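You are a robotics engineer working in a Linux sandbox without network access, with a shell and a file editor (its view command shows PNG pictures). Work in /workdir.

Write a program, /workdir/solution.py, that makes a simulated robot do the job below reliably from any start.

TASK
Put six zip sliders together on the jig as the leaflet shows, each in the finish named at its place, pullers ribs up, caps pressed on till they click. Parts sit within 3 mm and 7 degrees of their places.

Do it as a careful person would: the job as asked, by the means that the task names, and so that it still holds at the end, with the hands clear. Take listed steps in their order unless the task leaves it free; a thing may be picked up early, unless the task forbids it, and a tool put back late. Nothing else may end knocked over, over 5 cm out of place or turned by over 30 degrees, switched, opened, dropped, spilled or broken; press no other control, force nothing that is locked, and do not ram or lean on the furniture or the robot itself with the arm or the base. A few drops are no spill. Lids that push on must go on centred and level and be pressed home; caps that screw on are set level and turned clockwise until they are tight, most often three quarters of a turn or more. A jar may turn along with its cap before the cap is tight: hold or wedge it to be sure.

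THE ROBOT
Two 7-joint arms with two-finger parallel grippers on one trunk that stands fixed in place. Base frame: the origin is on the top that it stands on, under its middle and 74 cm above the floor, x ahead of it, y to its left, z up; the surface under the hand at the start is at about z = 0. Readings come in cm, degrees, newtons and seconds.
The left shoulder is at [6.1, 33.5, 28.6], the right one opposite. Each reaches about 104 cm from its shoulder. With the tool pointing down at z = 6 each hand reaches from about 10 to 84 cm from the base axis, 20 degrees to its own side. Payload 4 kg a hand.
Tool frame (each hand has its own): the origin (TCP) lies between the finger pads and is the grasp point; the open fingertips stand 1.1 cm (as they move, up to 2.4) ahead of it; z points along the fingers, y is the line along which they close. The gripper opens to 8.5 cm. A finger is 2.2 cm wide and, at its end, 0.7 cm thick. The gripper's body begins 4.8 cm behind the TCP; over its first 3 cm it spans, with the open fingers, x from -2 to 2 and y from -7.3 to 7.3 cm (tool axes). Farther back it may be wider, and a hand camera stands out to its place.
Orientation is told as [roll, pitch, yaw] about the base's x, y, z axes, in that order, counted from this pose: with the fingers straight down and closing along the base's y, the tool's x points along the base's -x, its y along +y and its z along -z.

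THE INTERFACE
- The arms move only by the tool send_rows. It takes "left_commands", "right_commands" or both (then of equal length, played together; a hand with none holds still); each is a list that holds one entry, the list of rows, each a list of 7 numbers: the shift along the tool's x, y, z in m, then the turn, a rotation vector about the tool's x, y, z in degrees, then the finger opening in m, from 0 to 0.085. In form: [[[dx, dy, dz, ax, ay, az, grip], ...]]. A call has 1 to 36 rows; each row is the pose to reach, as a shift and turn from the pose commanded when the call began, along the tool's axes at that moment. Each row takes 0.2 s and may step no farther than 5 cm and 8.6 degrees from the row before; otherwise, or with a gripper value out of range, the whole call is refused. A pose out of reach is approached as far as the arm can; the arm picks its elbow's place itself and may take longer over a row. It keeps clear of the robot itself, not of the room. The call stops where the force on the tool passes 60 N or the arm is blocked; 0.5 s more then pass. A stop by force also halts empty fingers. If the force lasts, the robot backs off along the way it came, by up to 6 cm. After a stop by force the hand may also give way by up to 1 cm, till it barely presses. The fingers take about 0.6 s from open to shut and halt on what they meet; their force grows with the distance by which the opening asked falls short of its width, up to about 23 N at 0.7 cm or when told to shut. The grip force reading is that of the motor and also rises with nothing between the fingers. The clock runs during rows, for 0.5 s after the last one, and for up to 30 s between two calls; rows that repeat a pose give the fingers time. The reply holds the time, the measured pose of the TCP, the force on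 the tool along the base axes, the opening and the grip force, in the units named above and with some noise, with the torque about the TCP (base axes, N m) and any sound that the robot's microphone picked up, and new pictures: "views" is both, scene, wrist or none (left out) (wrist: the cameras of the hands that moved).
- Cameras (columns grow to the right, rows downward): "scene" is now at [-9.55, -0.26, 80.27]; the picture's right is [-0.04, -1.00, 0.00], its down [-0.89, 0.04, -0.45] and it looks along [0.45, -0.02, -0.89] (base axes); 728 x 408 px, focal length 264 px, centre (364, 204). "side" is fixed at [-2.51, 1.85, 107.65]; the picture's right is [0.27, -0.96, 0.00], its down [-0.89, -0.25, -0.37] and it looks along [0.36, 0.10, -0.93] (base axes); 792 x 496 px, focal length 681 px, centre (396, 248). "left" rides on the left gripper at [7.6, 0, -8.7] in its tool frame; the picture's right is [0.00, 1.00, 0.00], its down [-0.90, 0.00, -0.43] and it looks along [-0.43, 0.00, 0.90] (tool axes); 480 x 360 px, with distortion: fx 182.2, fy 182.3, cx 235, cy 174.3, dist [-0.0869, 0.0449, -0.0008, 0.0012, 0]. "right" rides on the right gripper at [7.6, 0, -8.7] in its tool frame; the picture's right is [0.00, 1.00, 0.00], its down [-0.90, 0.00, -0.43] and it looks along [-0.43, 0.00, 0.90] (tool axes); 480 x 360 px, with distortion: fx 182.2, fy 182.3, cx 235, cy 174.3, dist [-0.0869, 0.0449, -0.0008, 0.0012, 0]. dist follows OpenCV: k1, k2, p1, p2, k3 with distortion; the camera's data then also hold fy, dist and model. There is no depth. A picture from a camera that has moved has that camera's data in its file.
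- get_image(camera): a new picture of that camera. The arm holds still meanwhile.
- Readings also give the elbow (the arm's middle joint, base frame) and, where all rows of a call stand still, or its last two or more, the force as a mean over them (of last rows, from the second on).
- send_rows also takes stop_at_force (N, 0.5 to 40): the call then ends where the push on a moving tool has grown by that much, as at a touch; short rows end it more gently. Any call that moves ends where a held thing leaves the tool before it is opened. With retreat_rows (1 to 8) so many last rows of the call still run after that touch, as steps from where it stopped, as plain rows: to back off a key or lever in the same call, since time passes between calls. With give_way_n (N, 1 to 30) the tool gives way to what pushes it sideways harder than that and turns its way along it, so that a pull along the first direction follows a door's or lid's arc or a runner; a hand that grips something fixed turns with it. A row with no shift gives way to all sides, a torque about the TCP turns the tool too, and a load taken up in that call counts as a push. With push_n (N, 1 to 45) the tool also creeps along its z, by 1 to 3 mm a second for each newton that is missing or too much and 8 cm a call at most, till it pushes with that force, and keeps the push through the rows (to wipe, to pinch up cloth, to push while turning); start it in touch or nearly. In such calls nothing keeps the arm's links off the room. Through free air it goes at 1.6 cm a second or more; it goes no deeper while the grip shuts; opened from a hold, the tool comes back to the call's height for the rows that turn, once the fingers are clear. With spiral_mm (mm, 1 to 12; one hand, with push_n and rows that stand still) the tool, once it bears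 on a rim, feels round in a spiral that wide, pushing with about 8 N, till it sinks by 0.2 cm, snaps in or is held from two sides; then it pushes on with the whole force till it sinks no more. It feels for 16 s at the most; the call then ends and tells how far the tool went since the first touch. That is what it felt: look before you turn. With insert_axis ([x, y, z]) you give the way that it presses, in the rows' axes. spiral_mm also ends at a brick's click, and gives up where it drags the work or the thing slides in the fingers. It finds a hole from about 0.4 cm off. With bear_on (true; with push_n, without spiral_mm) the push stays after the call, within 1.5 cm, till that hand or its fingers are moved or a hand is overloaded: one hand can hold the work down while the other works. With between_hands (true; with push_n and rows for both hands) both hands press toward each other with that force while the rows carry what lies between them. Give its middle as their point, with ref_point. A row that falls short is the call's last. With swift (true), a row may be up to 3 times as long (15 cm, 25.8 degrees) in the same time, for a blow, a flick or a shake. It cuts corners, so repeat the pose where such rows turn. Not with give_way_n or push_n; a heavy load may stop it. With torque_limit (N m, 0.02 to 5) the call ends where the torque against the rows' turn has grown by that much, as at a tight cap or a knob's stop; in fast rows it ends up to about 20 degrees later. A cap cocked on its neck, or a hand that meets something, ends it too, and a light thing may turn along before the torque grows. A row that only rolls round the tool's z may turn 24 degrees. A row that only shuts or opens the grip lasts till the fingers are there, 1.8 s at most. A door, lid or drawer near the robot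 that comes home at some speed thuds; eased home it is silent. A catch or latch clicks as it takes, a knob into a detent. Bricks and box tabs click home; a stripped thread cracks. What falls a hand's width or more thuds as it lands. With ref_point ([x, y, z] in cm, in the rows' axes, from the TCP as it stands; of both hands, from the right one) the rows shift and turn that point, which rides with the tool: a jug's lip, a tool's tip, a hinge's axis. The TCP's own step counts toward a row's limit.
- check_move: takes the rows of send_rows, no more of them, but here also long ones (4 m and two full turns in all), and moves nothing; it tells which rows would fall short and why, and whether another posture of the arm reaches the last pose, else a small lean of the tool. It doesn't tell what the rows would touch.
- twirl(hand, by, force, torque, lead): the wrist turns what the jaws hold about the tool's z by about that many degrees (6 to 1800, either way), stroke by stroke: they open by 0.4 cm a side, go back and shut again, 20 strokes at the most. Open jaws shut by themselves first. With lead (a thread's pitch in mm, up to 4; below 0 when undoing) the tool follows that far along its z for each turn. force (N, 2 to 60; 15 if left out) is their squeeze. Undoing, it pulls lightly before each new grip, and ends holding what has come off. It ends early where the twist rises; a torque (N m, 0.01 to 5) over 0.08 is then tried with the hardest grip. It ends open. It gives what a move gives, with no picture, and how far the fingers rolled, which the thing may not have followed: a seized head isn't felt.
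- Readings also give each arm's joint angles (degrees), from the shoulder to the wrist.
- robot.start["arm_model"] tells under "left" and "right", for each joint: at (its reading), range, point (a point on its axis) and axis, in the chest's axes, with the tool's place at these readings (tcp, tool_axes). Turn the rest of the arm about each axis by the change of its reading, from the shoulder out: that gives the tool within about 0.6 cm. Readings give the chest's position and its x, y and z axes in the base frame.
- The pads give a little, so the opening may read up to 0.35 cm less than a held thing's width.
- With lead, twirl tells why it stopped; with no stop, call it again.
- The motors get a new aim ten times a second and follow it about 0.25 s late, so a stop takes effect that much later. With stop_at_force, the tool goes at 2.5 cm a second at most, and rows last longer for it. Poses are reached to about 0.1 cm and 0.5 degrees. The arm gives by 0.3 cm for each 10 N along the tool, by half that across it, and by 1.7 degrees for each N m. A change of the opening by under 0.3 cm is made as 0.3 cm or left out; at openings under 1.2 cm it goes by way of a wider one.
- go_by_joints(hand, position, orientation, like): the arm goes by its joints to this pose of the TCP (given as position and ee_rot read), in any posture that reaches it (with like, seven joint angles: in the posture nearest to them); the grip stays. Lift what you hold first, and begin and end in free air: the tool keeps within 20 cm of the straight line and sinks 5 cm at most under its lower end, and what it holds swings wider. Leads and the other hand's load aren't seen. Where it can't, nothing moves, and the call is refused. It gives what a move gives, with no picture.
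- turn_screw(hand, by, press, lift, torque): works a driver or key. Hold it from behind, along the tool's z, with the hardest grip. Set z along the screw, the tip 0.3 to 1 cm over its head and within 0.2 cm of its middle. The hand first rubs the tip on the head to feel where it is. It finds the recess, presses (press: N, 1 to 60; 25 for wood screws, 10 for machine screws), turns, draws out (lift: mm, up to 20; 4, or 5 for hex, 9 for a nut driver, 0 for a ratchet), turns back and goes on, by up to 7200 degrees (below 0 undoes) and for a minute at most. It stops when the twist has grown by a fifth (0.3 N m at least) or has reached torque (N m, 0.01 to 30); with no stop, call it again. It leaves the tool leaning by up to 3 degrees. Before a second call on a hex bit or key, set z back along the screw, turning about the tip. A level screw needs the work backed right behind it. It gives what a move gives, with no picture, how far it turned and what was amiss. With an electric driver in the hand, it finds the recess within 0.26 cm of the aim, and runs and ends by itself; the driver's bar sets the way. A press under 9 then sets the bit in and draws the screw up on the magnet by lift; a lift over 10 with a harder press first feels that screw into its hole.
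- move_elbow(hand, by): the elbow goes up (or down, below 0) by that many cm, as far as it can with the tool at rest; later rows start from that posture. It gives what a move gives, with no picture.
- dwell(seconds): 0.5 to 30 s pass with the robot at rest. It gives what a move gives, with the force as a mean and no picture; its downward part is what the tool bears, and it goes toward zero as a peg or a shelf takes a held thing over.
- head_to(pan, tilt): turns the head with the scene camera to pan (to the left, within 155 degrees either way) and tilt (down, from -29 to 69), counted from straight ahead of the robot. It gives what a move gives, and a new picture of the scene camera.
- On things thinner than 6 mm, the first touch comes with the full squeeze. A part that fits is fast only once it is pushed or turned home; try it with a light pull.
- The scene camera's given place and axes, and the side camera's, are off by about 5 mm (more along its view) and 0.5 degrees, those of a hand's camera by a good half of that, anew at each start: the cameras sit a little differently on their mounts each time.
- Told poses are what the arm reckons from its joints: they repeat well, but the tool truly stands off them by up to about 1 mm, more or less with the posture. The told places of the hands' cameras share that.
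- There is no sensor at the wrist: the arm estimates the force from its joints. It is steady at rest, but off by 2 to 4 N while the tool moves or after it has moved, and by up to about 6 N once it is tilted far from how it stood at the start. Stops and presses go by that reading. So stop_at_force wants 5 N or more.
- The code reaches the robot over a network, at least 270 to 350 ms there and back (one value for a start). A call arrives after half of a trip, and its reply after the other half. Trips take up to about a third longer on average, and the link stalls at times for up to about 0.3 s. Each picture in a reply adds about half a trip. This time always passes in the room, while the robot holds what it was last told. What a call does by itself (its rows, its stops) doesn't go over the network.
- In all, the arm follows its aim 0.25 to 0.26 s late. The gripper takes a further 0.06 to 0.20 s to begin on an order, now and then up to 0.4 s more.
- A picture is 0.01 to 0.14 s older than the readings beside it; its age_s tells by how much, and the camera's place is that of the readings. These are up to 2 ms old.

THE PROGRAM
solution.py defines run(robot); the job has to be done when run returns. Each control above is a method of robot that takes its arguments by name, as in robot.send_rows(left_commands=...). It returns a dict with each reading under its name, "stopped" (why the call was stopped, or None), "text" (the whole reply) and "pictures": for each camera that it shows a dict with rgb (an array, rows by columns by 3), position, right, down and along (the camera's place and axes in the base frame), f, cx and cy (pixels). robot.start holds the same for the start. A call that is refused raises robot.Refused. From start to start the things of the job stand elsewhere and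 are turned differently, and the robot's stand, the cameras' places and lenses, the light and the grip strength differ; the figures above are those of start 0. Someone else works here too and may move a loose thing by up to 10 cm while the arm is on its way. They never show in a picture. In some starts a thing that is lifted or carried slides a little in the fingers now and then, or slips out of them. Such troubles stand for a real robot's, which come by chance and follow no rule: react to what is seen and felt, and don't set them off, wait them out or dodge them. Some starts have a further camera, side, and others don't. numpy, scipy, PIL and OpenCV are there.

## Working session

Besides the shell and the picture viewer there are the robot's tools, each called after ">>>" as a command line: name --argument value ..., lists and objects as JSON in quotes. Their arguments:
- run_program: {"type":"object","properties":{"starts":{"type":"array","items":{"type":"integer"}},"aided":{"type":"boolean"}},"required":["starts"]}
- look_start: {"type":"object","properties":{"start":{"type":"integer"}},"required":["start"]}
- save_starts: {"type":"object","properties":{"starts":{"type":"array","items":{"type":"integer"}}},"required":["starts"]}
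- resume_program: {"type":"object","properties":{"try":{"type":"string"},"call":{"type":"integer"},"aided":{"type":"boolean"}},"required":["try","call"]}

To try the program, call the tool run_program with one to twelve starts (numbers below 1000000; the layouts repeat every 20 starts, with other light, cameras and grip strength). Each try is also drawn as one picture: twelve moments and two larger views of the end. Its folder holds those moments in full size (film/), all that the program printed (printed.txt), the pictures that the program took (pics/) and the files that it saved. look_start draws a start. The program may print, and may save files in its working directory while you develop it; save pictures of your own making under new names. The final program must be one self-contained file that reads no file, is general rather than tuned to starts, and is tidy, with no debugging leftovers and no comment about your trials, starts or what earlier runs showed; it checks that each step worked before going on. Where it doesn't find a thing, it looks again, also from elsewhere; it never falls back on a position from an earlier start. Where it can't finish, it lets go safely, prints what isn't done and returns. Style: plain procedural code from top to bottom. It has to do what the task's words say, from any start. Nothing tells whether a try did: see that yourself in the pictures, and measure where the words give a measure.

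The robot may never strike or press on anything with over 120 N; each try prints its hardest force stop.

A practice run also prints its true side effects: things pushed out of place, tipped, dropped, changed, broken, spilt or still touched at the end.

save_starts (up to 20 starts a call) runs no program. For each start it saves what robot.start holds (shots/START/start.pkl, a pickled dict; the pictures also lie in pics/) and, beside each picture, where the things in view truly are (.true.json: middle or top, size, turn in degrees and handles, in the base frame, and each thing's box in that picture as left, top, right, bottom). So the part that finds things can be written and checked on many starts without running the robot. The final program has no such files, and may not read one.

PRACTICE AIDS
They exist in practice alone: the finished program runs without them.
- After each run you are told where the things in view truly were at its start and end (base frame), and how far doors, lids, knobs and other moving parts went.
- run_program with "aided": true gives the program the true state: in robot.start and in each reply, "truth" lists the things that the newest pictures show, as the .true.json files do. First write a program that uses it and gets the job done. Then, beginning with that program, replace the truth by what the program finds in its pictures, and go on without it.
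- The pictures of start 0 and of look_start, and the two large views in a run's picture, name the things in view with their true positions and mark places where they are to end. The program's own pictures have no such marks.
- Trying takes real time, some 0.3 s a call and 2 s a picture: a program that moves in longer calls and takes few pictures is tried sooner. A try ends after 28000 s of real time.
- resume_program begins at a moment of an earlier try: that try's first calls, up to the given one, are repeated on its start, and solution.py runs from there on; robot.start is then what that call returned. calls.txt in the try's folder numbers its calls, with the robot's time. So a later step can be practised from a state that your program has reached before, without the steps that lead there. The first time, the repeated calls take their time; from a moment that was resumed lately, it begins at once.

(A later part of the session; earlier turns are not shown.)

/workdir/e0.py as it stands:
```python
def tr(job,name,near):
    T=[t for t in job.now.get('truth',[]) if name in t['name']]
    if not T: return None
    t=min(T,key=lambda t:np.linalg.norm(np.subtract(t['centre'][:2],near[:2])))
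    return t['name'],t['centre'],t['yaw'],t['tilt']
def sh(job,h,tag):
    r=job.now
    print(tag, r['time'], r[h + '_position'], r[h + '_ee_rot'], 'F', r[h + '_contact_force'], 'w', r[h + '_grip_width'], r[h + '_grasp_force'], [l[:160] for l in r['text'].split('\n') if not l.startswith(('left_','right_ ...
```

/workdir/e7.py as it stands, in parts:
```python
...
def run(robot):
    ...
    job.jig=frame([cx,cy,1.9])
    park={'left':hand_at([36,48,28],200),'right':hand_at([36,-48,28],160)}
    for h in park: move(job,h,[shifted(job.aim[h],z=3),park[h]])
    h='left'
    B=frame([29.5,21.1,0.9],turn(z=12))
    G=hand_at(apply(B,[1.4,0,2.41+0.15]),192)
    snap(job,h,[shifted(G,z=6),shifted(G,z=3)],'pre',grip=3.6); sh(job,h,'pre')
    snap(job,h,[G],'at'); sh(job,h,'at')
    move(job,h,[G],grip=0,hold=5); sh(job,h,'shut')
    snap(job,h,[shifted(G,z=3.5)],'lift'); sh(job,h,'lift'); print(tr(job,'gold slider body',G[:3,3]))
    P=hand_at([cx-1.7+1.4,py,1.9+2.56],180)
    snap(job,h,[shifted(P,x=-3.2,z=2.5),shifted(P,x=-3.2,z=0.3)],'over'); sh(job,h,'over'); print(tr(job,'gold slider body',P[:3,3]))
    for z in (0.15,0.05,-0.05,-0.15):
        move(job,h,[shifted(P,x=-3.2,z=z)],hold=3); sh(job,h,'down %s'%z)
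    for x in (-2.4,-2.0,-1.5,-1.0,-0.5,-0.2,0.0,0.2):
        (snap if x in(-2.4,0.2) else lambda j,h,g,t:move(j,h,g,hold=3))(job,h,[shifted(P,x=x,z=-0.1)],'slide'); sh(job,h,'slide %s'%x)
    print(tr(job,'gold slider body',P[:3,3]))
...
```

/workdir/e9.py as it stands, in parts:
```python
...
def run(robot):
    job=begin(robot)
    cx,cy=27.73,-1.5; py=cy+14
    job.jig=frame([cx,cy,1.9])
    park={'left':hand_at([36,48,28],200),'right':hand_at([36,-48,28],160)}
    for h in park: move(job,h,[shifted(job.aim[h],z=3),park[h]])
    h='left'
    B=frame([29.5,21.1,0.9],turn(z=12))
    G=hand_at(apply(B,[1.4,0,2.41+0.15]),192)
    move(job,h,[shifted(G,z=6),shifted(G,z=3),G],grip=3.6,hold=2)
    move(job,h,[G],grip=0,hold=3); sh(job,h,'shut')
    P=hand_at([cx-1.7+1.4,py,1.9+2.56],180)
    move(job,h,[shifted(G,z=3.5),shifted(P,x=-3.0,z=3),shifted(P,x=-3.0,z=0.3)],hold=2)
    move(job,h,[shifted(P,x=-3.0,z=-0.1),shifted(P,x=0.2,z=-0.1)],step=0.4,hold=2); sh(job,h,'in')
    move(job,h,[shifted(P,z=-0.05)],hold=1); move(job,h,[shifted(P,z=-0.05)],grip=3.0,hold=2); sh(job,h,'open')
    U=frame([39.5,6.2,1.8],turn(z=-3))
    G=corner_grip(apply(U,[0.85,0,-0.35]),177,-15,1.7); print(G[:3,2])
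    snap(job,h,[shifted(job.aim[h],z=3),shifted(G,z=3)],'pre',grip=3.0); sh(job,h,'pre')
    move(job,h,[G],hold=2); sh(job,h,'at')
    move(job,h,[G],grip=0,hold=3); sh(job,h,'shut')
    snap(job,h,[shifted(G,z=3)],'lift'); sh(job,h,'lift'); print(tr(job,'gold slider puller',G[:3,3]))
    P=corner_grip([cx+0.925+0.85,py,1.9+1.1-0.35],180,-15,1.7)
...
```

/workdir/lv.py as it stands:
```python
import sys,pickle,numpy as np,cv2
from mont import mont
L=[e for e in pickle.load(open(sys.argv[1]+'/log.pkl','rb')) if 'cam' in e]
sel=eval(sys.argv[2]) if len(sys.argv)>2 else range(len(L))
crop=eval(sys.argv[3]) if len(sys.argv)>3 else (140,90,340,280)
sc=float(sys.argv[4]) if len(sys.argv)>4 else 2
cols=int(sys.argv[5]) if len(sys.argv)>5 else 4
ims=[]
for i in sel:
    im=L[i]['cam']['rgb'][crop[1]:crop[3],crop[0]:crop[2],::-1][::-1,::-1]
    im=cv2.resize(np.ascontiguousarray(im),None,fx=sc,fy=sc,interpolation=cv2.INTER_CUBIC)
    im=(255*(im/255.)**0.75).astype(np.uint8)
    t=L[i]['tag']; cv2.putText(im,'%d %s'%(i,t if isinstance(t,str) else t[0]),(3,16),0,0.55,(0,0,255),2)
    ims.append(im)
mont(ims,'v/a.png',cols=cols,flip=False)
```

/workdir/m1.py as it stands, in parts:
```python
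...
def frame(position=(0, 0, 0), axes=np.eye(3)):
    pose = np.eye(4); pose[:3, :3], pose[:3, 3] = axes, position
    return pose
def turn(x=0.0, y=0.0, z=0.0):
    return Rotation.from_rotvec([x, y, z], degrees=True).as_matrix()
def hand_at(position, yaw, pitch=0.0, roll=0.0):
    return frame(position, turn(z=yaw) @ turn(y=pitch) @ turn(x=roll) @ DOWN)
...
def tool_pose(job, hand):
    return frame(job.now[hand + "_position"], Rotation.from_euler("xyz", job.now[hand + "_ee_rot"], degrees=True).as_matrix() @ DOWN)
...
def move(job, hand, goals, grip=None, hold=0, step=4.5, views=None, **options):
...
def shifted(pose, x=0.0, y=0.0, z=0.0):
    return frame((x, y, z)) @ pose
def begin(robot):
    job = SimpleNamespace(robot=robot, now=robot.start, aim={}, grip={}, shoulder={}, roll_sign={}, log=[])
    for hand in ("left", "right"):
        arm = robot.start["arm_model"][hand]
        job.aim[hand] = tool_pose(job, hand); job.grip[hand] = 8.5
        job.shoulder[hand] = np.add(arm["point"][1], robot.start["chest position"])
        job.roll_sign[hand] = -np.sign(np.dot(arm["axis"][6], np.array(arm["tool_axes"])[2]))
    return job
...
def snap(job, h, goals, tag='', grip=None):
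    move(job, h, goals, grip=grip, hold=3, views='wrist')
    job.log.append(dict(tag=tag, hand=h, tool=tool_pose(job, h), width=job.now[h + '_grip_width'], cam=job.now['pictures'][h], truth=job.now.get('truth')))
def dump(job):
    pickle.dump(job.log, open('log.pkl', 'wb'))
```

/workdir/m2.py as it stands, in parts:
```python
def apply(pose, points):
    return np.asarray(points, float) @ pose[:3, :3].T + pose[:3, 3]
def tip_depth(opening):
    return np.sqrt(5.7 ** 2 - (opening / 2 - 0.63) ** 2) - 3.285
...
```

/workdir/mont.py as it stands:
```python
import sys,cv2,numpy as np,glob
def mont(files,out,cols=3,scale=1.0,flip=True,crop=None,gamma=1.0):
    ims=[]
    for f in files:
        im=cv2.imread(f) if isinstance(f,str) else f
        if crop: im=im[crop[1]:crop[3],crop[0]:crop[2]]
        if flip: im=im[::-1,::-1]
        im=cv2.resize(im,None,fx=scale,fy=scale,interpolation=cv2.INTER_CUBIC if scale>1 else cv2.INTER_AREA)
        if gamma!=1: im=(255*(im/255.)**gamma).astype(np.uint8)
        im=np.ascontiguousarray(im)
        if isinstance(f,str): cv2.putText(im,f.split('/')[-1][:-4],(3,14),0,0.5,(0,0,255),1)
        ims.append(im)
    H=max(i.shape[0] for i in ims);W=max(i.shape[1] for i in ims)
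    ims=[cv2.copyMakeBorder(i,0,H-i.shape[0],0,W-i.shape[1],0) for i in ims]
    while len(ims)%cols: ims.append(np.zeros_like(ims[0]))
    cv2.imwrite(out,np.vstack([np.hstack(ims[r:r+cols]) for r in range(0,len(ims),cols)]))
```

```bash
cd /workdir && head -16 runs/010_start9/printed.txt; cat runs/010_start9/calls.txt | head -12
```

```text
shut 20.0 [30.87, 21.37, 3.45] [-0.1, 0.0, -167.9] F [0.7, 0.8, 0.1] w 1.76 37.2 
in 26.4 [27.05, 12.5, 5.09] [-0.2, -0.3, 179.5] F [-11.8, 1.4, 22.0] w 0.0 26.8 
open 30.0 [27.04, 12.49, 5.09] [-0.1, -0.2, 179.6] F [-0.1, -0.2, 0.3] w 3.0 0.0 
[-0.25846434  0.01354554 -0.96592583]
pre 32.4 [39.81, 6.18, 7.09] [0.1, -15.0, 176.9] F [-0.7, 1.6, 1.1] w 3.0 0.0 
at 34.1 [39.92, 6.16, 4.04] [0.1, -15.0, 177.0] F [0.3, 1.5, 1.9] w 3.0 0.1 
shut 36.0 [39.93, 6.14, 4.07] [0.1, -15.0, 176.9] F [0.2, 1.4, 2.1] w 1.68 37.1 
lift 37.6 [39.88, 6.18, 7.07] [0.1, -15.0, 176.9] F [-0.4, -0.2, 1.5] w 1.68 37.3 
('gold slider puller', [39.5, 6.2, 4.9], -93.0, 0)
over 40.1 [29.0, 12.53, 6.14] [0.0, -14.9, 179.9] F [0.1, -0.3, 1.2] w 1.68 36.8 
('gold slider puller', [28.6, 12.6, 4.0], -90.0, 0)
down 0.3 41.9 [29.04, 12.54, 5.52] [0.0, -14.9, 179.9] F [0.2, 0.3, 1.8] w 1.68 37.0 
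down 0.1 43.6 [29.08, 12.5, 5.36] [0.0, -14.9, 179.9] F [0.3, -0.9, 2.2] w 1.68 37.2 
down 0 45.3 [29.09, 12.54, 5.31] [0.0, -14.9, 179.9] F [1.4, -0.2, 2.6] w 1.68 36.4 
down -0.1 47.0 [29.08, 12.53, 5.3] [0.0, -14.8, 179.9] F [1.0, 0.0, 4.9] w 1.68 36.3 
open 50.5 [29.09, 12.53, 5.3] [0.0, -14.9, 179.9] F [1.2, -0.3, 2.0] w 2.8 0.1 
1 5.1 s send_rows
2 7.2 s send_rows
3 12.4 s send_rows
4 14.6 s send_rows
5 18.0 s send_rows
6 20.0 s send_rows
7 21.7 s send_rows
8 26.4 s send_rows
9 27.6 s send_rows
10 30.0 s send_rows
11 32.4 s send_rows
12 34.1 s send_rows
```

```bash
cd /workdir && python3 - <<'EOF'
s=open('e9.py').read()
a=s.index("    B=frame([29.5"); b=s.index("    move(job,h,[shifted(P,x=-3.0,z=-0.1)")
s=s[:a]+'''    c,yaw=[29.5,21.1],12
    for k in range(3):
        B=frame([c[0],c[1],0.9],turn(z=yaw))
        G=hand_at(apply(B,[1.5,0,2.41+0.15]),180+yaw)
        move(job,h,[shifted(G,z=6),shifted(G,z=3),G],grip=3.6,hold=2)
        move(job,h,[G],grip=0,hold=5); sh(job,h,'shut')
        P=hand_at([cx-1.7+1.5,py,1.9+2.56],180)
        if move(job,h,[shifted(G,z=3.5),shifted(P,x=-3.0,z=3),shifted(P,x=-3.0,z=0.3)],hold=2): break
        sh(job,h,'lost')
        snap(job,h,[shifted(G,z=5)],'lost',grip=4); _,c,yaw,_=tr(job,'gold slider body',G[:3,3]); yaw+=90; print(c,yaw)
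'''+s[b:]
s=s.replace("grip=0,hold=3); sh(job,h,'shut')","grip=0,hold=5); sh(job,h,'shut')")
open('e9.py','w').write(s)
EOF
cat m1.py m2.py e0.py e9.py > solution.py; python3 -m py_compile solution.py
```

```text
(no output)
```

>>> run_program --starts '[9]' --aided true

```text
start 9: the program ran to its end; ended at 109 s after 50 calls; force stops 0; side effects: none; picture: runs/011_start9/film.png
truly, at the start (base frame, cm): gold slider body middle [29.5, 21.1, 1.7], turned -78.0 degrees; gold slider puller middle [39.5, 6.2, 1.9], turned -93.0 degrees; black slider body middle [26.6, 37.3, 0.8], turned 172.0 degrees; black slider puller middle [39.5, -14.6, 1.9], turned -92.0 degrees; silver slider body middle [43.1, 22.2, 1.7], turned -168.0 degrees; silver slider puller middle [39.5, 11.6, 1.9], turned -88.0 degrees; black slider body middle [14.2, 18.1, 1.1], turned 88.0 degrees; black slider puller middle [39.5, 1.2, 1.9], turned -89.0 degrees; silver slider body middle [20.9, 20.3, 1.7], turned -132.0 degrees; silver slider puller middle [39.5, -9.1, 1.9], turned -87.0 degrees; gold slider body middle [30.0, 32.2, 1.5], turned -6.0 degrees; gold slider puller middle [39.5, -4.1, 1.9], turned -91.0 degrees; gold slider cap middle [37.0, -24.1, 1.3], turned -83.0 degrees; black slider cap middle [14.8, -30.6, 0.5], turned 26.0 degrees; silver slider cap middle [30.9, -26.2, 1.3], turned 15.0 degrees; black slider cap middle [26.0, -21.2, 1.3], turned -176.0 degrees
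truly, at the end (base frame, cm): gold slider body middle [35.8, 20.5, 1.7], turned -111.0 degrees; gold slider puller middle [28.6, 12.5, 2.9], turned -90.0 degrees; black slider body middle [26.6, 37.3, 0.8], turned 172.0 degrees; black slider puller middle [39.5, -14.6, 1.9], turned -92.0 degrees; silver slider body middle [43.1, 22.2, 1.7], turned -168.0 degrees; silver slider puller middle [39.5, 11.6, 1.9], turned -88.0 degrees; black slider body middle [14.2, 18.1, 1.1], turned 88.0 degrees; black slider puller middle [39.5, 1.2, 1.9], turned -89.0 degrees; silver slider body middle [20.9, 20.3, 1.7], turned -132.0 degrees; silver slider puller middle [39.5, -9.1, 1.9], turned -87.0 degrees; gold slider body middle [30.0, 32.2, 1.5], turned -6.0 degrees; gold slider puller middle [39.5, -4.1, 1.9], turned -91.0 degrees; gold slider cap middle [25.8, 12.4, 2.3], turned -88.0 degrees; black slider cap middle [14.8, -30.6, 0.5], turned 26.0 degrees; silver slider cap middle [30.9, -26.2, 1.3], turned 15.0 degrees; black slider cap middle [26.0, -21.2, 1.3], turned -176.0 degrees
0.4, -0.7, 1.0] w 1.68 36.6 
down -0.1 46.5 [29.09, 12.47, 5.15] [0.0, -15.1, 179.9] F [0.6, -0.7, 1.8] w 1.68 36.6 
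open 50.1 [29.07, 12.47, 5.33] [0.0, -15.1, 180.0] F [0.6, -0.3, 0.6] w 2.8 0.0 
('gold slider puller', [28.7, 12.5, 2.8], -90.0, 0) ('gold slider body', [35.8, 20.5, 1.7], -111.0, 0)
pre 59.1 [36.97, -24.1, 5.51] [0.0, -0.1, -173.1] F [1.1, 1.2, 1.4] w 2.41 0.1 
at 60.8 [36.96, -24.1, 3.52] [0.0, -0.1, -173.1] F [0.5, 1.5, 1.9] w 2.41 0.1 
shut 63.1 [36.97, -24.11, 3.53] [0.0, -0.1, -173.1] F [0.7, 1.5, 1.8] w 0.92 37.0 
lift 64.7 [36.98, -24.15, 7.48] [0.0, -0.1, -173.1] F [0.1, 1.3, 0.6] w 0.92 36.6 
('gold slider cap', [37.0, -24.1, 5.3], -83.0, 0)
over 68.4 [25.79, 12.47, 6.52] [0.0, 0.0, -179.8] F [0.4, 0.4, 0.1] w 0.92 37.2 
('gold slider cap', [25.8, 12.5, 4.3], -90.0, 0)
down 0.6 70.2 [25.79, 12.52, 6.21] [0.0, 0.0, -179.8] F [-0.3, 1.1, 0.3] w 0.92 36.4 
down 0.45 71.9 [25.79, 12.53, 6.11] [0.0, 0.0, -179.8] F [0.0, 1.7, 1.0] w 0.92 36.1 
down 0.3 73.6 [25.82, 12.45, 5.99] [0.0, 0.0, -179.8] F [0.3, 1.6, 0.2] w 0.92 36.9 
down 0.15 75.2 [25.81, 12.47, 5.74] [0.0, 0.0, -179.8] F [-0.2, 1.0, 0.2] w 0.92 36.7 
down 0 76.9 [25.81, 12.46, 5.65] [0.0, 0.0, -179.8] F [0.4, 1.6, -0.2] w 0.92 36.7 
down -0.15 78.6 [25.82, 12.49, 5.51] [0.1, 0.0, -179.8] F [0.7, 1.2, 0.5] w 0.92 36.8 
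down -0.3 80.2 [25.81, 12.51, 5.3] [0.1, 0.0, -179.8] F [0.8, 1.3, 0.7] w 0.92 37.0 
down -0.5 81.9 [25.81, 12.49, 5.1] [0.0, 0.0, -179.8] F [0.6, 1.0, 1.5] w 0.92 36.7 
('gold slider cap', [25.9, 12.5, 3.6], -90.0, 0)
open 85.6 [25.82, 12.48, 5.81] [0.1, 0.0, 179.9] F [1.1, 0.7, 0.3] w 1.96 0.0 
('gold slider cap', [25.8, 12.4, 2.3], -88.0, 0)
press 0.9 90.8 [25.83, 12.46, 6.55] [0.1, 0.0, 179.9] F [0.8, 1.7, 0.7] w 0.0 30.1 
press 0.7 92.5 [25.83, 12.47, 6.35] [0.1, 0.0, 179.9] F [0.7, 2.2, 0.1] w 0.0 29.6 
press 0.55 94.2 [25.82, 12.48, 6.16] [0.1, 0.0, 179.9] F [0.9, 2.0, 0.9] w 0.0 29.7 
press 0.4 95.8 [25.81, 12.48, 6.06] [0.1, 0.0, 179.9] F [0.7, 1.7, 0.9] w 0.0 29.7 
press 0.25 97.5 [25.84, 12.53, 5.84] [0.1, 0.0, 179.9] F [0.3, 0.3, 0.3] w 0.0 30.2 
press 0.1 99.2 [25.82, 12.51, 5.73] [0.1, 0.0, 179.9] F [0.7, 1.6, 0.7] w 0.0 30.1 
press -0.1 100.8 [25.83, 12.53, 5.52] [0.1, 0.0, 179.9] F [-0.1, 1.9, 1.1] w 0.0 30.2 
press -0.3 102.5 [25.84, 12.51, 5.33] [0.1, 0.0, 179.9] F [0.5, 1.0, 1.7] w 0.0 29.3 
('gold slider cap', [25.8, 12.4, 2.3], -88.0, 0) ('gold slider puller', [28.6, 12.5, 2.9], -90.0, 16) ('gold slider body', [35.8, 20.5, 1.7], -111.0, 0)
```

```bash
cd /workdir && head -6 runs/011_start9/printed.txt; cat runs/011_start9/calls.txt | head -12; ls runs/011_start9
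```

```text
shut 20.3 [30.94, 21.4, 3.46] [0.1, -0.1, -168.0] F [-0.1, 0.5, 0.4] w 0.0 29.8 
in 25.6 [27.14, 12.51, 4.3] [-0.2, -0.6, 179.7] F [-12.0, -0.3, 1.8] w 0.0 29.7 
open 29.2 [27.12, 12.51, 4.31] [-0.2, -0.4, 179.9] F [0.1, 0.5, 0.5] w 3.0 0.0 
[-0.25846434  0.01354554 -0.96592583]
pre 31.6 [39.91, 6.21, 7.05] [0.0, -14.9, 176.9] F [0.3, 0.2, 0.6] w 3.0 0.0 
at 33.3 [39.91, 6.17, 4.08] [0.0, -14.8, 176.8] F [0.2, -0.2, 2.0] w 3.0 0.1 
1 5.1 s send_rows
2 7.2 s send_rows
3 12.4 s send_rows
4 14.6 s send_rows
5 17.8 s send_rows
6 20.3 s send_rows
7 22.6 s send_rows
8 25.6 s send_rows
9 26.9 s send_rows
10 29.2 s send_rows
11 31.6 s send_rows
12 33.3 s send_rows
calls.txt
film
film.png
log.pkl
pics
printed.txt
solution.py
```

View /workdir/runs/011_start9/film.png

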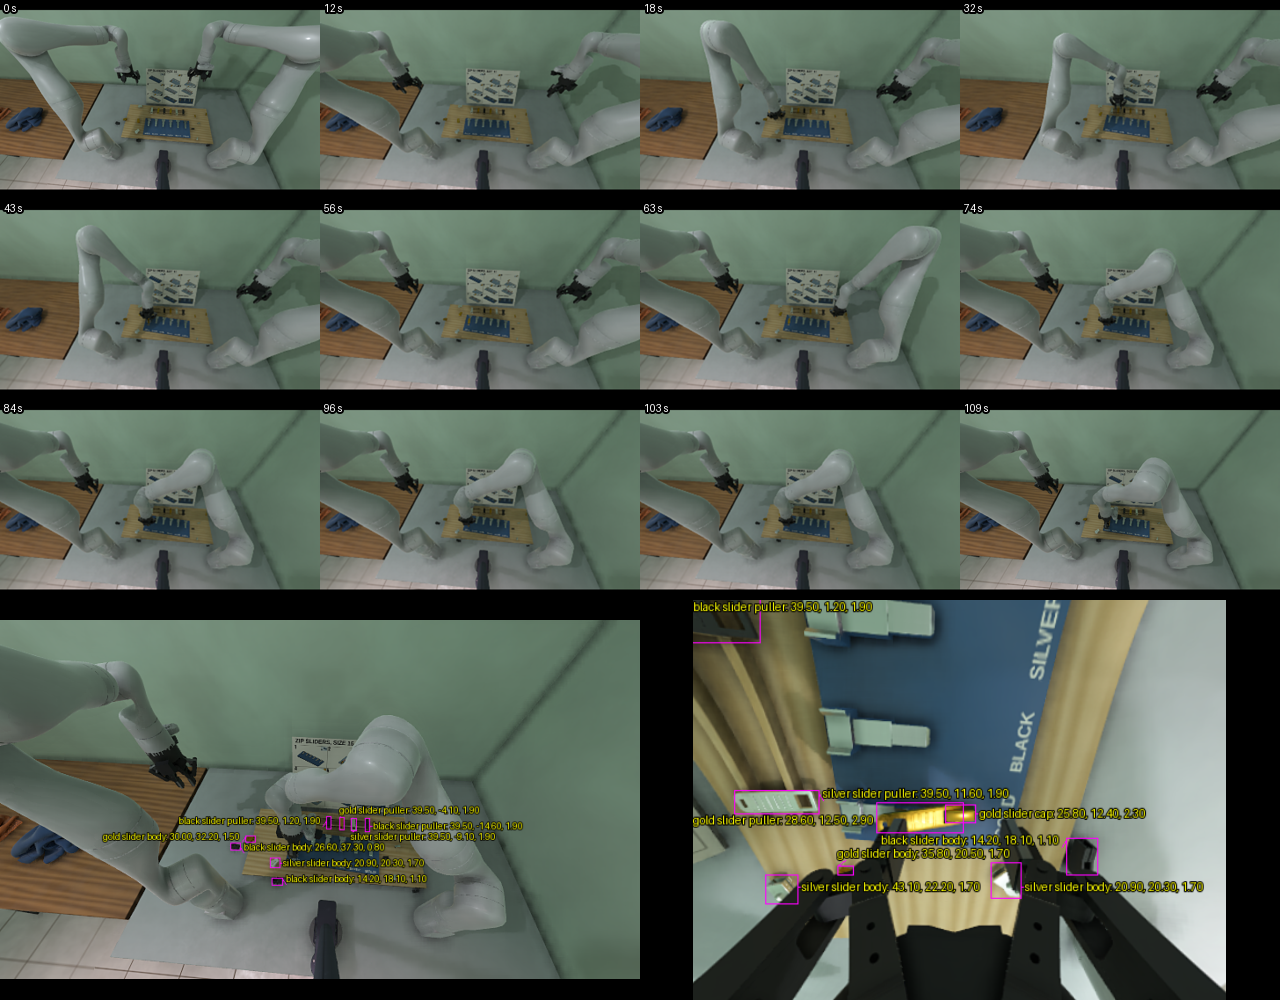

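```bash
cd /workdir && cat >> e0.py <<'EOF'
def corner_grip(point,yaw,pitch,width):
    R=hand_at((0,0,0),yaw,pitch)[:3,:3]
    c=min(([s*1.1,0,tip_depth(width)] for s in(-1,1)),key=lambda c:(R@c)[2])
    return frame(np.array(point)-R@c,R)
def fetch(job,h,name,near,grasp,opening,over):
    """grasp: tool pose in the part's frame (origin: bottom centre)"""
    half={'body':.84,'cap':.42,'puller':.14}[name.split()[-1]]
    c=np.array(near,float); G=None
    for k in range(6):
        snap(job,h,[shifted(job.aim[h],z=max(0,7.5-job.aim[h][2,3])),shifted(G,z=3) if G is not None else hand_at([c[0],c[1],9],180)],'pre',grip=opening)
        _,c,yaw,tilt=tr(job,name,c); yaw+=90
        if 'cap' in name: yaw=(yaw+90)%180-90
        zb=min((0,.9,1.8,1.9),key=lambda z:abs(z+half-c[2]))
        G2=frame([c[0],c[1],zb],turn(z=yaw))@grasp
        if G is None or np.linalg.norm(G2-G)>0.3: G=G2; continue
        move(job,h,[G],hold=2); move(job,h,[G],grip=0,hold=4); sh(job,h,'shut')
        if job.now[h+'_grip_width']>0.5 and move(job,h,[shifted(G,z=7.5-G[2,3]),shifted(over,z=7.5-over[2,3]),over],hold=2): return True
        sh(job,h,'lost')
def first_slider(job,cx,py,body,puller,park,name='gold'):
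    h='left'
    g=hand_at([1.5,0,2.56],180); P=frame([cx-1.7,py,1.9])@g
    fetch(job,h,name+' slider body',body,g,3.6,shifted(P,x=-3,z=.3))
    move(job,h,[shifted(P,x=-3.0,z=-0.1),shifted(P,x=0.2,z=-0.1)],step=0.4,hold=2); sh(job,h,'in')
    move(job,h,[shifted(P,z=-0.05)],hold=1); move(job,h,[shifted(P,z=-0.05)],grip=3.0,hold=2)
    g=corner_grip([0.85,0,-0.35],180,-15,1.7); P=frame([cx+0.925,py,3.0])@g
    fetch(job,h,name+' slider puller',puller,g,3.0,shifted(P,z=.9))
    move(job,h,[shifted(P,z=0.05)],step=.3,hold=3); sh(job,h,'set')
    move(job,h,[shifted(P,z=0.05)],grip=2.8,hold=2)
    snap(job,h,[shifted(P,z=2),hand_at([cx-6,py,6.5],180)],'after'); print(tr(job,name+' slider puller',P[:3,3]),tr(job,name+' slider body',P[:3,3]))
    move(job,h,[hand_at([36,30,20],180),park[h]])
EOF
cat > e9.py <<'EOF'
def run(robot):
    job=begin(robot)
    cx,cy=27.73,-1.5; py=cy+14
    job.jig=frame([cx,cy,1.9])
    park={'left':hand_at([36,48,28],200),'right':hand_at([36,-48,28],160)}
    for h in park: move(job,h,[shifted(job.aim[h],z=3),park[h]])
    first_slider(job,cx,py,[29.5,21.1],[39.5,6.2],park)
    h='right'
    g=hand_at([0,0,2.41+0.2],180); P=frame([cx-1.94,py,3.0])@g
    fetch(job,h,'gold slider cap',[37,-24.1],g,2.4,shifted(P,z=.9))
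    snap(job,h,[],'over'); sh(job,h,'over'); print(tr(job,'gold slider cap',P[:3,3]))
    for z in (0.6,0.45,0.3,0.15,0,-0.15,-0.3,-0.5):
        move(job,h,[shifted(P,z=z)],hold=3); sh(job,h,'down %s'%z)
    snap(job,h,[shifted(P,z=0.2)],'set'); print(tr(job,'gold slider cap',P[:3,3]))
    move(job,h,[shifted(P,z=0.2)],grip=2.0,hold=2); sh(job,h,'open')
    snap(job,h,[shifted(P,z=2)],'after'); print(tr(job,'gold slider cap',P[:3,3]))
    move(job,h,[shifted(P,z=2)],grip=0,hold=2)
    for z in (0.9,0.7,0.55,0.4,0.25,0.1,-0.1,-0.3):
        move(job,h,[shifted(P,z=z)],hold=3); sh(job,h,'press %s'%z)
    snap(job,h,[shifted(P,z=2),hand_at([cx-6,py,6.5],180)],'after',grip=0); print(tr(job,'gold slider cap',P[:3,3]),tr(job,'gold slider puller',P[:3,3]),tr(job,'gold slider body',P[:3,3]))
    snap(job,h,[hand_at([cx-1.5,py,6.0],90)],'after',grip=6)
    dump(job)
EOF
sed -i "s/r\['time'\], r\[h + '_position'\], r\[h + '_ee_rot'\], 'F'/r[h + '_position'], 'F'/" e0.py
cat m1.py m2.py e0.py e9.py > solution.py; python3 -m py_compile solution.py
```

```text
(no output)
```

>>> run_program --starts '[9]' --aided true

```text
start 9: the program ran to its end; ended at 109 s after 49 calls; force stops 0; side effects: none; picture: runs/012_start9/film.png
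truly, at the start (base frame, cm): gold slider body middle [29.5, 21.1, 1.7], turned -78.0 degrees; gold slider puller middle [39.5, 6.2, 1.9], turned -93.0 degrees; black slider body middle [26.6, 37.3, 0.8], turned 172.0 degrees; black slider puller middle [39.5, -14.6, 1.9], turned -92.0 degrees; silver slider body middle [43.1, 22.2, 1.7], turned -168.0 degrees; silver slider puller middle [39.5, 11.6, 1.9], turned -88.0 degrees; black slider body middle [14.2, 18.1, 1.1], turned 88.0 degrees; black slider puller middle [39.5, 1.2, 1.9], turned -89.0 degrees; silver slider body middle [20.9, 20.3, 1.7], turned -132.0 degrees; silver slider puller middle [39.5, -9.1, 1.9], turned -87.0 degrees; gold slider body middle [30.0, 32.2, 1.5], turned -6.0 degrees; gold slider puller middle [39.5, -4.1, 1.9], turned -91.0 degrees; gold slider cap middle [37.0, -24.1, 1.3], turned -83.0 degrees; black slider cap middle [14.8, -30.6, 0.5], turned 26.0 degrees; silver slider cap middle [30.9, -26.2, 1.3], turned 15.0 degrees; black slider cap middle [26.0, -21.2, 1.3], turned -176.0 degrees
truly, at the end (base frame, cm): gold slider body middle [26.0, 12.5, 2.7], turned -90.0 degrees; gold slider puller middle [28.7, 12.5, 3.2], turned -90.0 degrees; black slider body middle [26.6, 37.3, 0.8], turned 172.0 degrees; black slider puller middle [39.5, -14.6, 1.9], turned -92.0 degrees; silver slider body middle [43.1, 22.2, 1.7], turned -168.0 degrees; silver slider puller middle [39.5, 11.6, 1.9], turned -88.0 degrees; black slider body middle [14.2, 18.1, 1.1], turned 88.0 degrees; black slider puller middle [39.5, 1.2, 1.9], turned -89.0 degrees; silver slider body middle [20.9, 20.3, 1.7], turned -132.0 degrees; silver slider puller middle [39.5, -9.1, 1.9], turned -87.0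 degrees; gold slider body middle [30.0, 32.2, 1.5], turned -5.0 degrees; gold slider puller middle [39.5, -4.1, 1.9], turned -91.0 degrees; gold slider cap middle [25.8, 12.5, 3.4], turned -90.0 degrees; black slider cap middle [14.8, -30.6, 0.5], turned 26.0 degrees; silver slider cap middle [30.9, -26.2, 1.3], turned 15.0 degrees; black slider cap middle [26.0, -21.2, 1.3], turned -176.0 degrees
shut [30.96, 21.44, 3.45] F [0.9, 0.5, 0.8] w 1.71 36.4 
in [27.55, 12.5, 4.44] F [-3.9, -0.3, 5.1] w 1.71 37.0 
shut [39.93, 6.15, 4.07] F [0.5, 0.1, 0.8] w 1.68 36.6 
set [29.09, 12.45, 5.31] F [0.5, 0.7, 1.5] w 1.68 36.9 
('gold slider puller', [28.7, 12.5, 3.2], -90.0, 0) ('gold slider body', [26.0, 12.5, 2.7], -90.0, 0)
shut [36.97, -24.11, 3.5] F [1.2, 0.7, 1.9] w 0.92 36.5 
over [25.86, 12.52, 6.5] F [0.5, 1.6, 0.9] w 0.92 36.8 
('gold slider cap', [25.9, 12.5, 4.3], -90.0, 0)
down 0.6 [25.84, 12.52, 6.2] F [-0.4, 2.3, -1.0] w 0.92 37.2 
down 0.45 [25.83, 12.53, 6.14] F [-0.3, 1.9, 0.1] w 0.92 36.9 
down 0.3 [25.81, 12.54, 6.12] F [-0.8, 1.0, 3.1] w 0.92 36.8 
down 0.15 [25.79, 12.53, 6.05] F [-1.1, 1.5, 4.5] w 0.92 37.0 
down 0 [25.78, 12.55, 6.05] F [-1.1, -0.5, 7.3] w 0.92 37.1 
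down -0.15 [25.77, 12.55, 6.04] F [-1.4, -0.1, 10.5] w 0.92 36.4 
down -0.3 [25.76, 12.5, 5.68] F [-2.6, 0.8, 5.8] w 0.92 36.6 ['heard: snap']
down -0.5 [25.75, 12.51, 5.67] F [-2.0, -1.2, 10.1] w 0.92 37.3 
('gold slider cap', [25.8, 12.5, 3.6], -90.0, 0)
open [25.78, 12.51, 5.78] F [1.2, 1.1, 0.3] w 1.96 0.0 
('gold slider cap', [25.8, 12.5, 3.6], -90.0, 0)
press 0.9 [25.78, 12.5, 6.5] F [0.1, 0.2, 1.4] w 0.0 29.5 
press 0.7 [25.8, 12.51, 6.39] F [0.5, 0.8, 3.1] w 0.0 27.0 
press 0.55 [25.8, 12.53, 6.37] F [0.3, 0.0, 5.8] w 0.0 26.9 
press 0.4 [25.81, 12.55, 6.36] F [0.2, 0.4, 7.6] w 0.0 26.0 
press 0.25 [25.81, 12.56, 6.35] F [-0.5, -0.4, 11.1] w 0.0 27.3 
press 0.1 [25.8, 12.59, 6.34] F [-0.7, -1.0, 13.1] w 0.0 26.8 
press -0.1 [25.77, 12.56, 6.22] F [-1.2, -1.5, 15.3] w 0.0 27.4 ['heard: snap']
press -0.3 [25.77, 12.56, 6.22] F [-1.3, -2.3, 18.9] w 0.0 26.5 
('gold slider cap', [25.8, 12.5, 3.4], -90.0, 0) ('gold slider puller', [28.7, 12.5, 3.2], -90.0, 0) ('gold slider body', [26.0, 12.5, 2.7], -90.0, 0)
```

```bash
cd /workdir && python3 lv.py runs/012_start9 "range(4,12)" "(150,80,330,270)" 2.3 4
```

```text
(no output)
```

View /workdir/v/a.png

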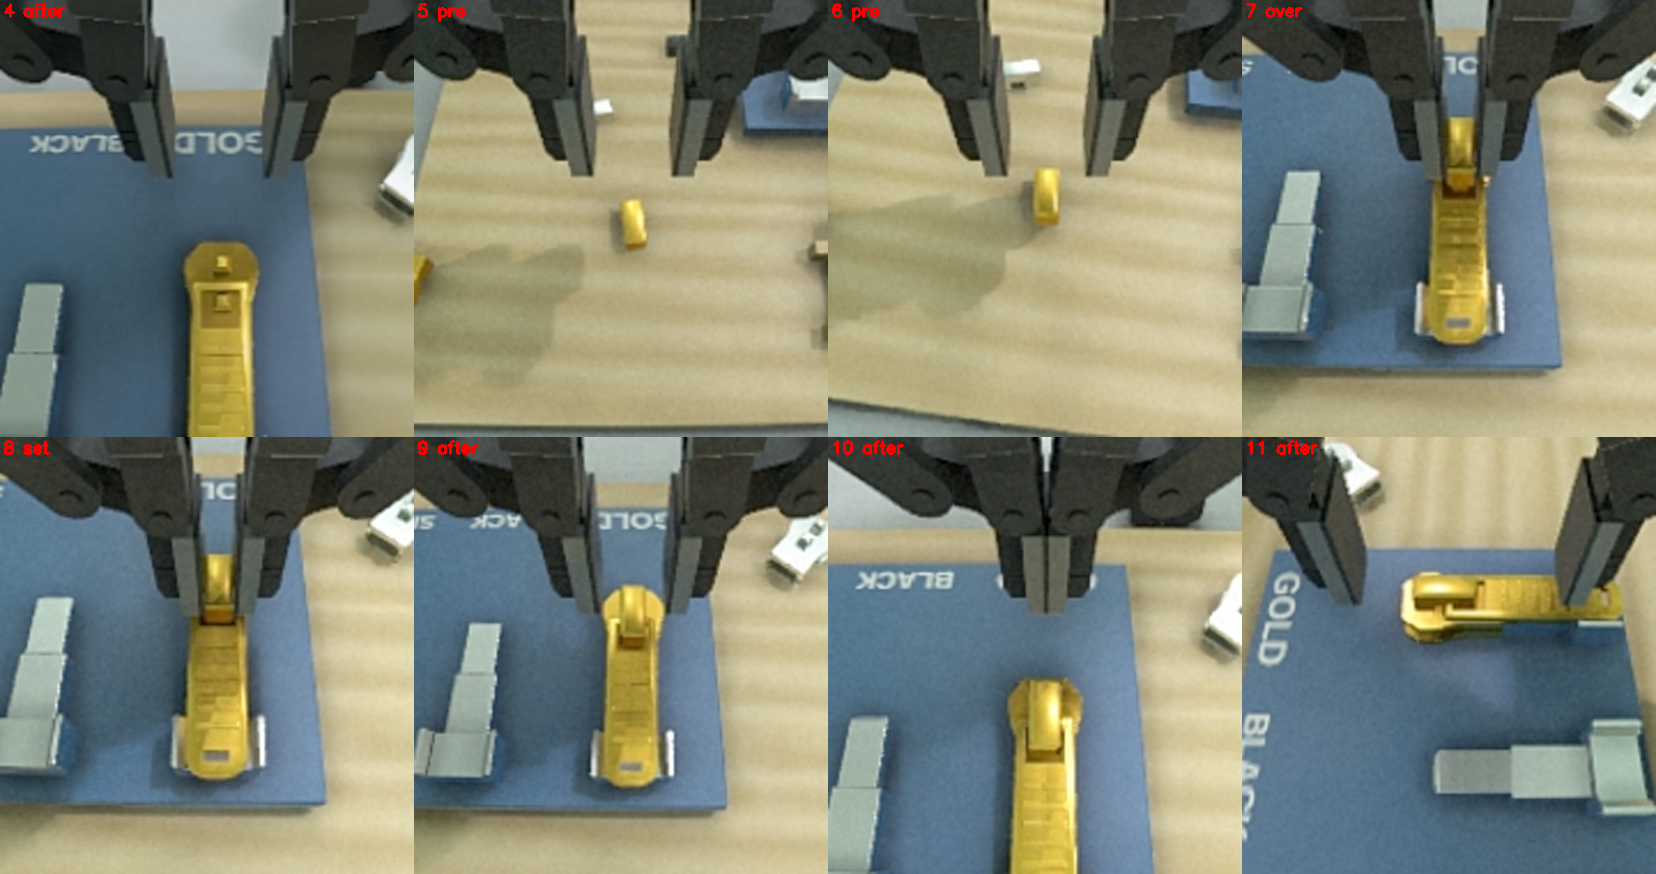

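```bash
cd /workdir && python3 -c "
from mont import mont
import glob
f=sorted(glob.glob('runs/004_start9/pics/*right.png'))[7:11]+sorted(glob.glob('runs/003_start16/pics/*right.png'))[1:9]
mont(f,'v/a.png',cols=4,scale=1.0)
"
```

```text
(no output)
```

View /workdir/v/a.png

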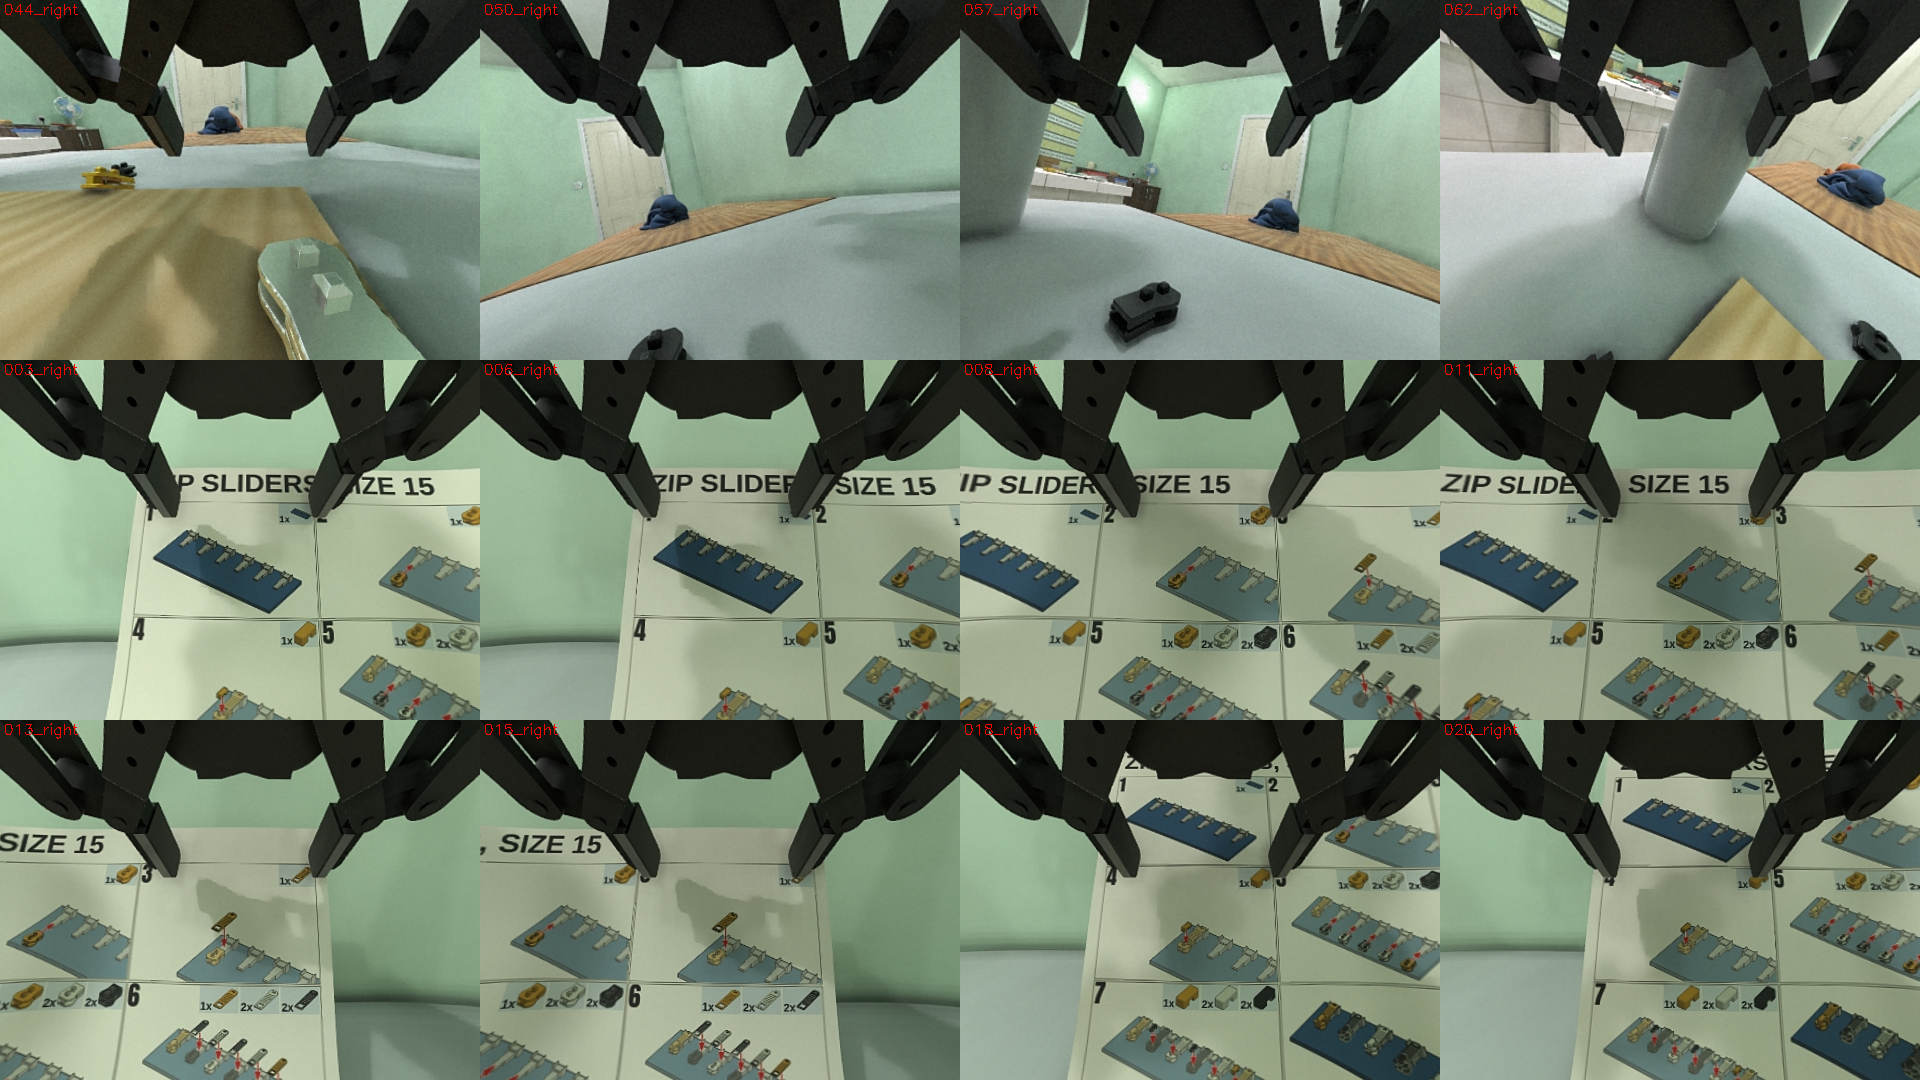

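```bash
cd /workdir && cat > e10.py <<'EOF'
def run(robot):
    job=begin(robot)
    job.jig=frame([27.73,-1.5,1.9])
    park={'left':hand_at([36,48,28],200),'right':hand_at([36,-48,28],160)}
    for h in park: move(job,h,[shifted(job.aim[h],z=3),park[h]])
    h='right'
    g=hand_at([0,0,2.36+0.2],270)
    fetch(job,h,'gold slider cap',[37,-24.1],g,3.6,hand_at([38,-10,8],270))
    target=np.array([38,3,30.])
    R=np.array([[0,0,1.],[-1,0,0],[0,-1,0]]).T
    print(np.linalg.det(R))
    for tilt in (0,30,60):
        A=turn(x=tilt)@hand_at((0,0,0),270)[:3,:3]
        move(job,'right',[frame(target-A@[0,0,2.15],A)],hold=2); sh(job,'right','r')
        if tilt==0: move(job,'left',[frame(target+[0,12,0]-R@[8.0,0,-4.2],R)])
        for d in (4.2,):
            snap(job,'left',[frame(target-R@[7.6,0,-8.7+d],R)],'cap'); sh(job,'left','l')
            job.log[-1]['other']=tool_pose(job,'right')
    dump(job)
EOF
cat m1.py m2.py e0.py e10.py > solution.py; python3 -m py_compile solution.py
```

```text
(no output)
```

>>> run_program --starts '[9]' --aided true

```text
start 9: the program ran to its end; ended at 50 s after 17 calls; force stops 0; side effects: zs cap0 is still touched; picture: runs/013_start9/film.png
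truly, at the start (base frame, cm): gold slider body middle [29.5, 21.1, 1.7], turned -78.0 degrees; gold slider puller middle [39.5, 6.2, 1.9], turned -93.0 degrees; black slider body middle [26.6, 37.3, 0.8], turned 172.0 degrees; black slider puller middle [39.5, -14.6, 1.9], turned -92.0 degrees; silver slider body middle [43.1, 22.2, 1.7], turned -168.0 degrees; silver slider puller middle [39.5, 11.6, 1.9], turned -88.0 degrees; black slider body middle [14.2, 18.1, 1.1], turned 88.0 degrees; black slider puller middle [39.5, 1.2, 1.9], turned -89.0 degrees; silver slider body middle [20.9, 20.3, 1.7], turned -132.0 degrees; silver slider puller middle [39.5, -9.1, 1.9], turned -87.0 degrees; gold slider body middle [30.0, 32.2, 1.5], turned -6.0 degrees; gold slider puller middle [39.5, -4.1, 1.9], turned -91.0 degrees; gold slider cap middle [37.0, -24.1, 1.3], turned -83.0 degrees; black slider cap middle [14.8, -30.6, 0.5], turned 26.0 degrees; silver slider cap middle [30.9, -26.2, 1.3], turned 15.0 degrees; black slider cap middle [26.0, -21.2, 1.3], turned -176.0 degrees
truly, at the end (base frame, cm): gold slider body middle [29.5, 21.1, 1.7], turned -78.0 degrees; gold slider puller middle [39.5, 6.2, 1.9], turned -93.0 degrees; black slider body middle [26.6, 37.3, 0.8], turned 172.0 degrees; black slider puller middle [39.5, -14.6, 1.9], turned -92.0 degrees; silver slider body middle [43.1, 22.2, 1.7], turned -168.0 degrees; silver slider puller middle [39.5, 11.6, 1.9], turned -88.0 degrees; black slider body middle [14.2, 18.1, 1.1], turned 88.0 degrees; black slider puller middle [39.5, 1.2, 1.9], turned -89.0 degrees; silver slider body middle [20.9, 20.3, 1.7], turned -132.0 degrees; silver slider puller middle [39.5, -9.1, 1.9], turned -87.0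 degrees; gold slider body middle [30.0, 32.2, 1.5], turned -6.0 degrees; gold slider puller middle [39.5, -4.1, 1.9], turned -91.0 degrees; gold slider cap middle [38.1, 2.9, 30.0], turned -90.0 degrees; black slider cap middle [14.8, -30.6, 0.5], turned 26.0 degrees; silver slider cap middle [30.9, -26.2, 1.3], turned 15.0 degrees; black slider cap middle [26.0, -21.2, 1.3], turned -176.0 degrees
shut [36.93, -24.14, 3.48] F [0.3, 0.2, 1.3] w 2.07 37.0 
1.0
r [37.98, 2.94, 32.14] F [1.2, 1.3, 0.8] w 2.07 36.6 
l [38.06, -1.53, 22.41] F [1.5, 0.0, -0.6] w 8.51 0.0 
r [38.04, 1.9, 31.87] F [0.4, 1.2, 2.0] w 2.07 36.8 
l [38.06, -1.54, 22.41] F [1.2, 0.4, -0.8] w 8.51 0.0 
r [38.06, 1.08, 31.04] F [2.8, 1.1, 1.3] w 2.07 37.2 
l [38.06, -1.54, 22.41] F [1.2, 0.4, -0.7] w 8.51 0.1
```

```bash
cd /workdir && python3 lv.py runs/013_start9 "range(2,5)" "(170,30,300,150)" 4.5 3
```

```text
(no output)
```

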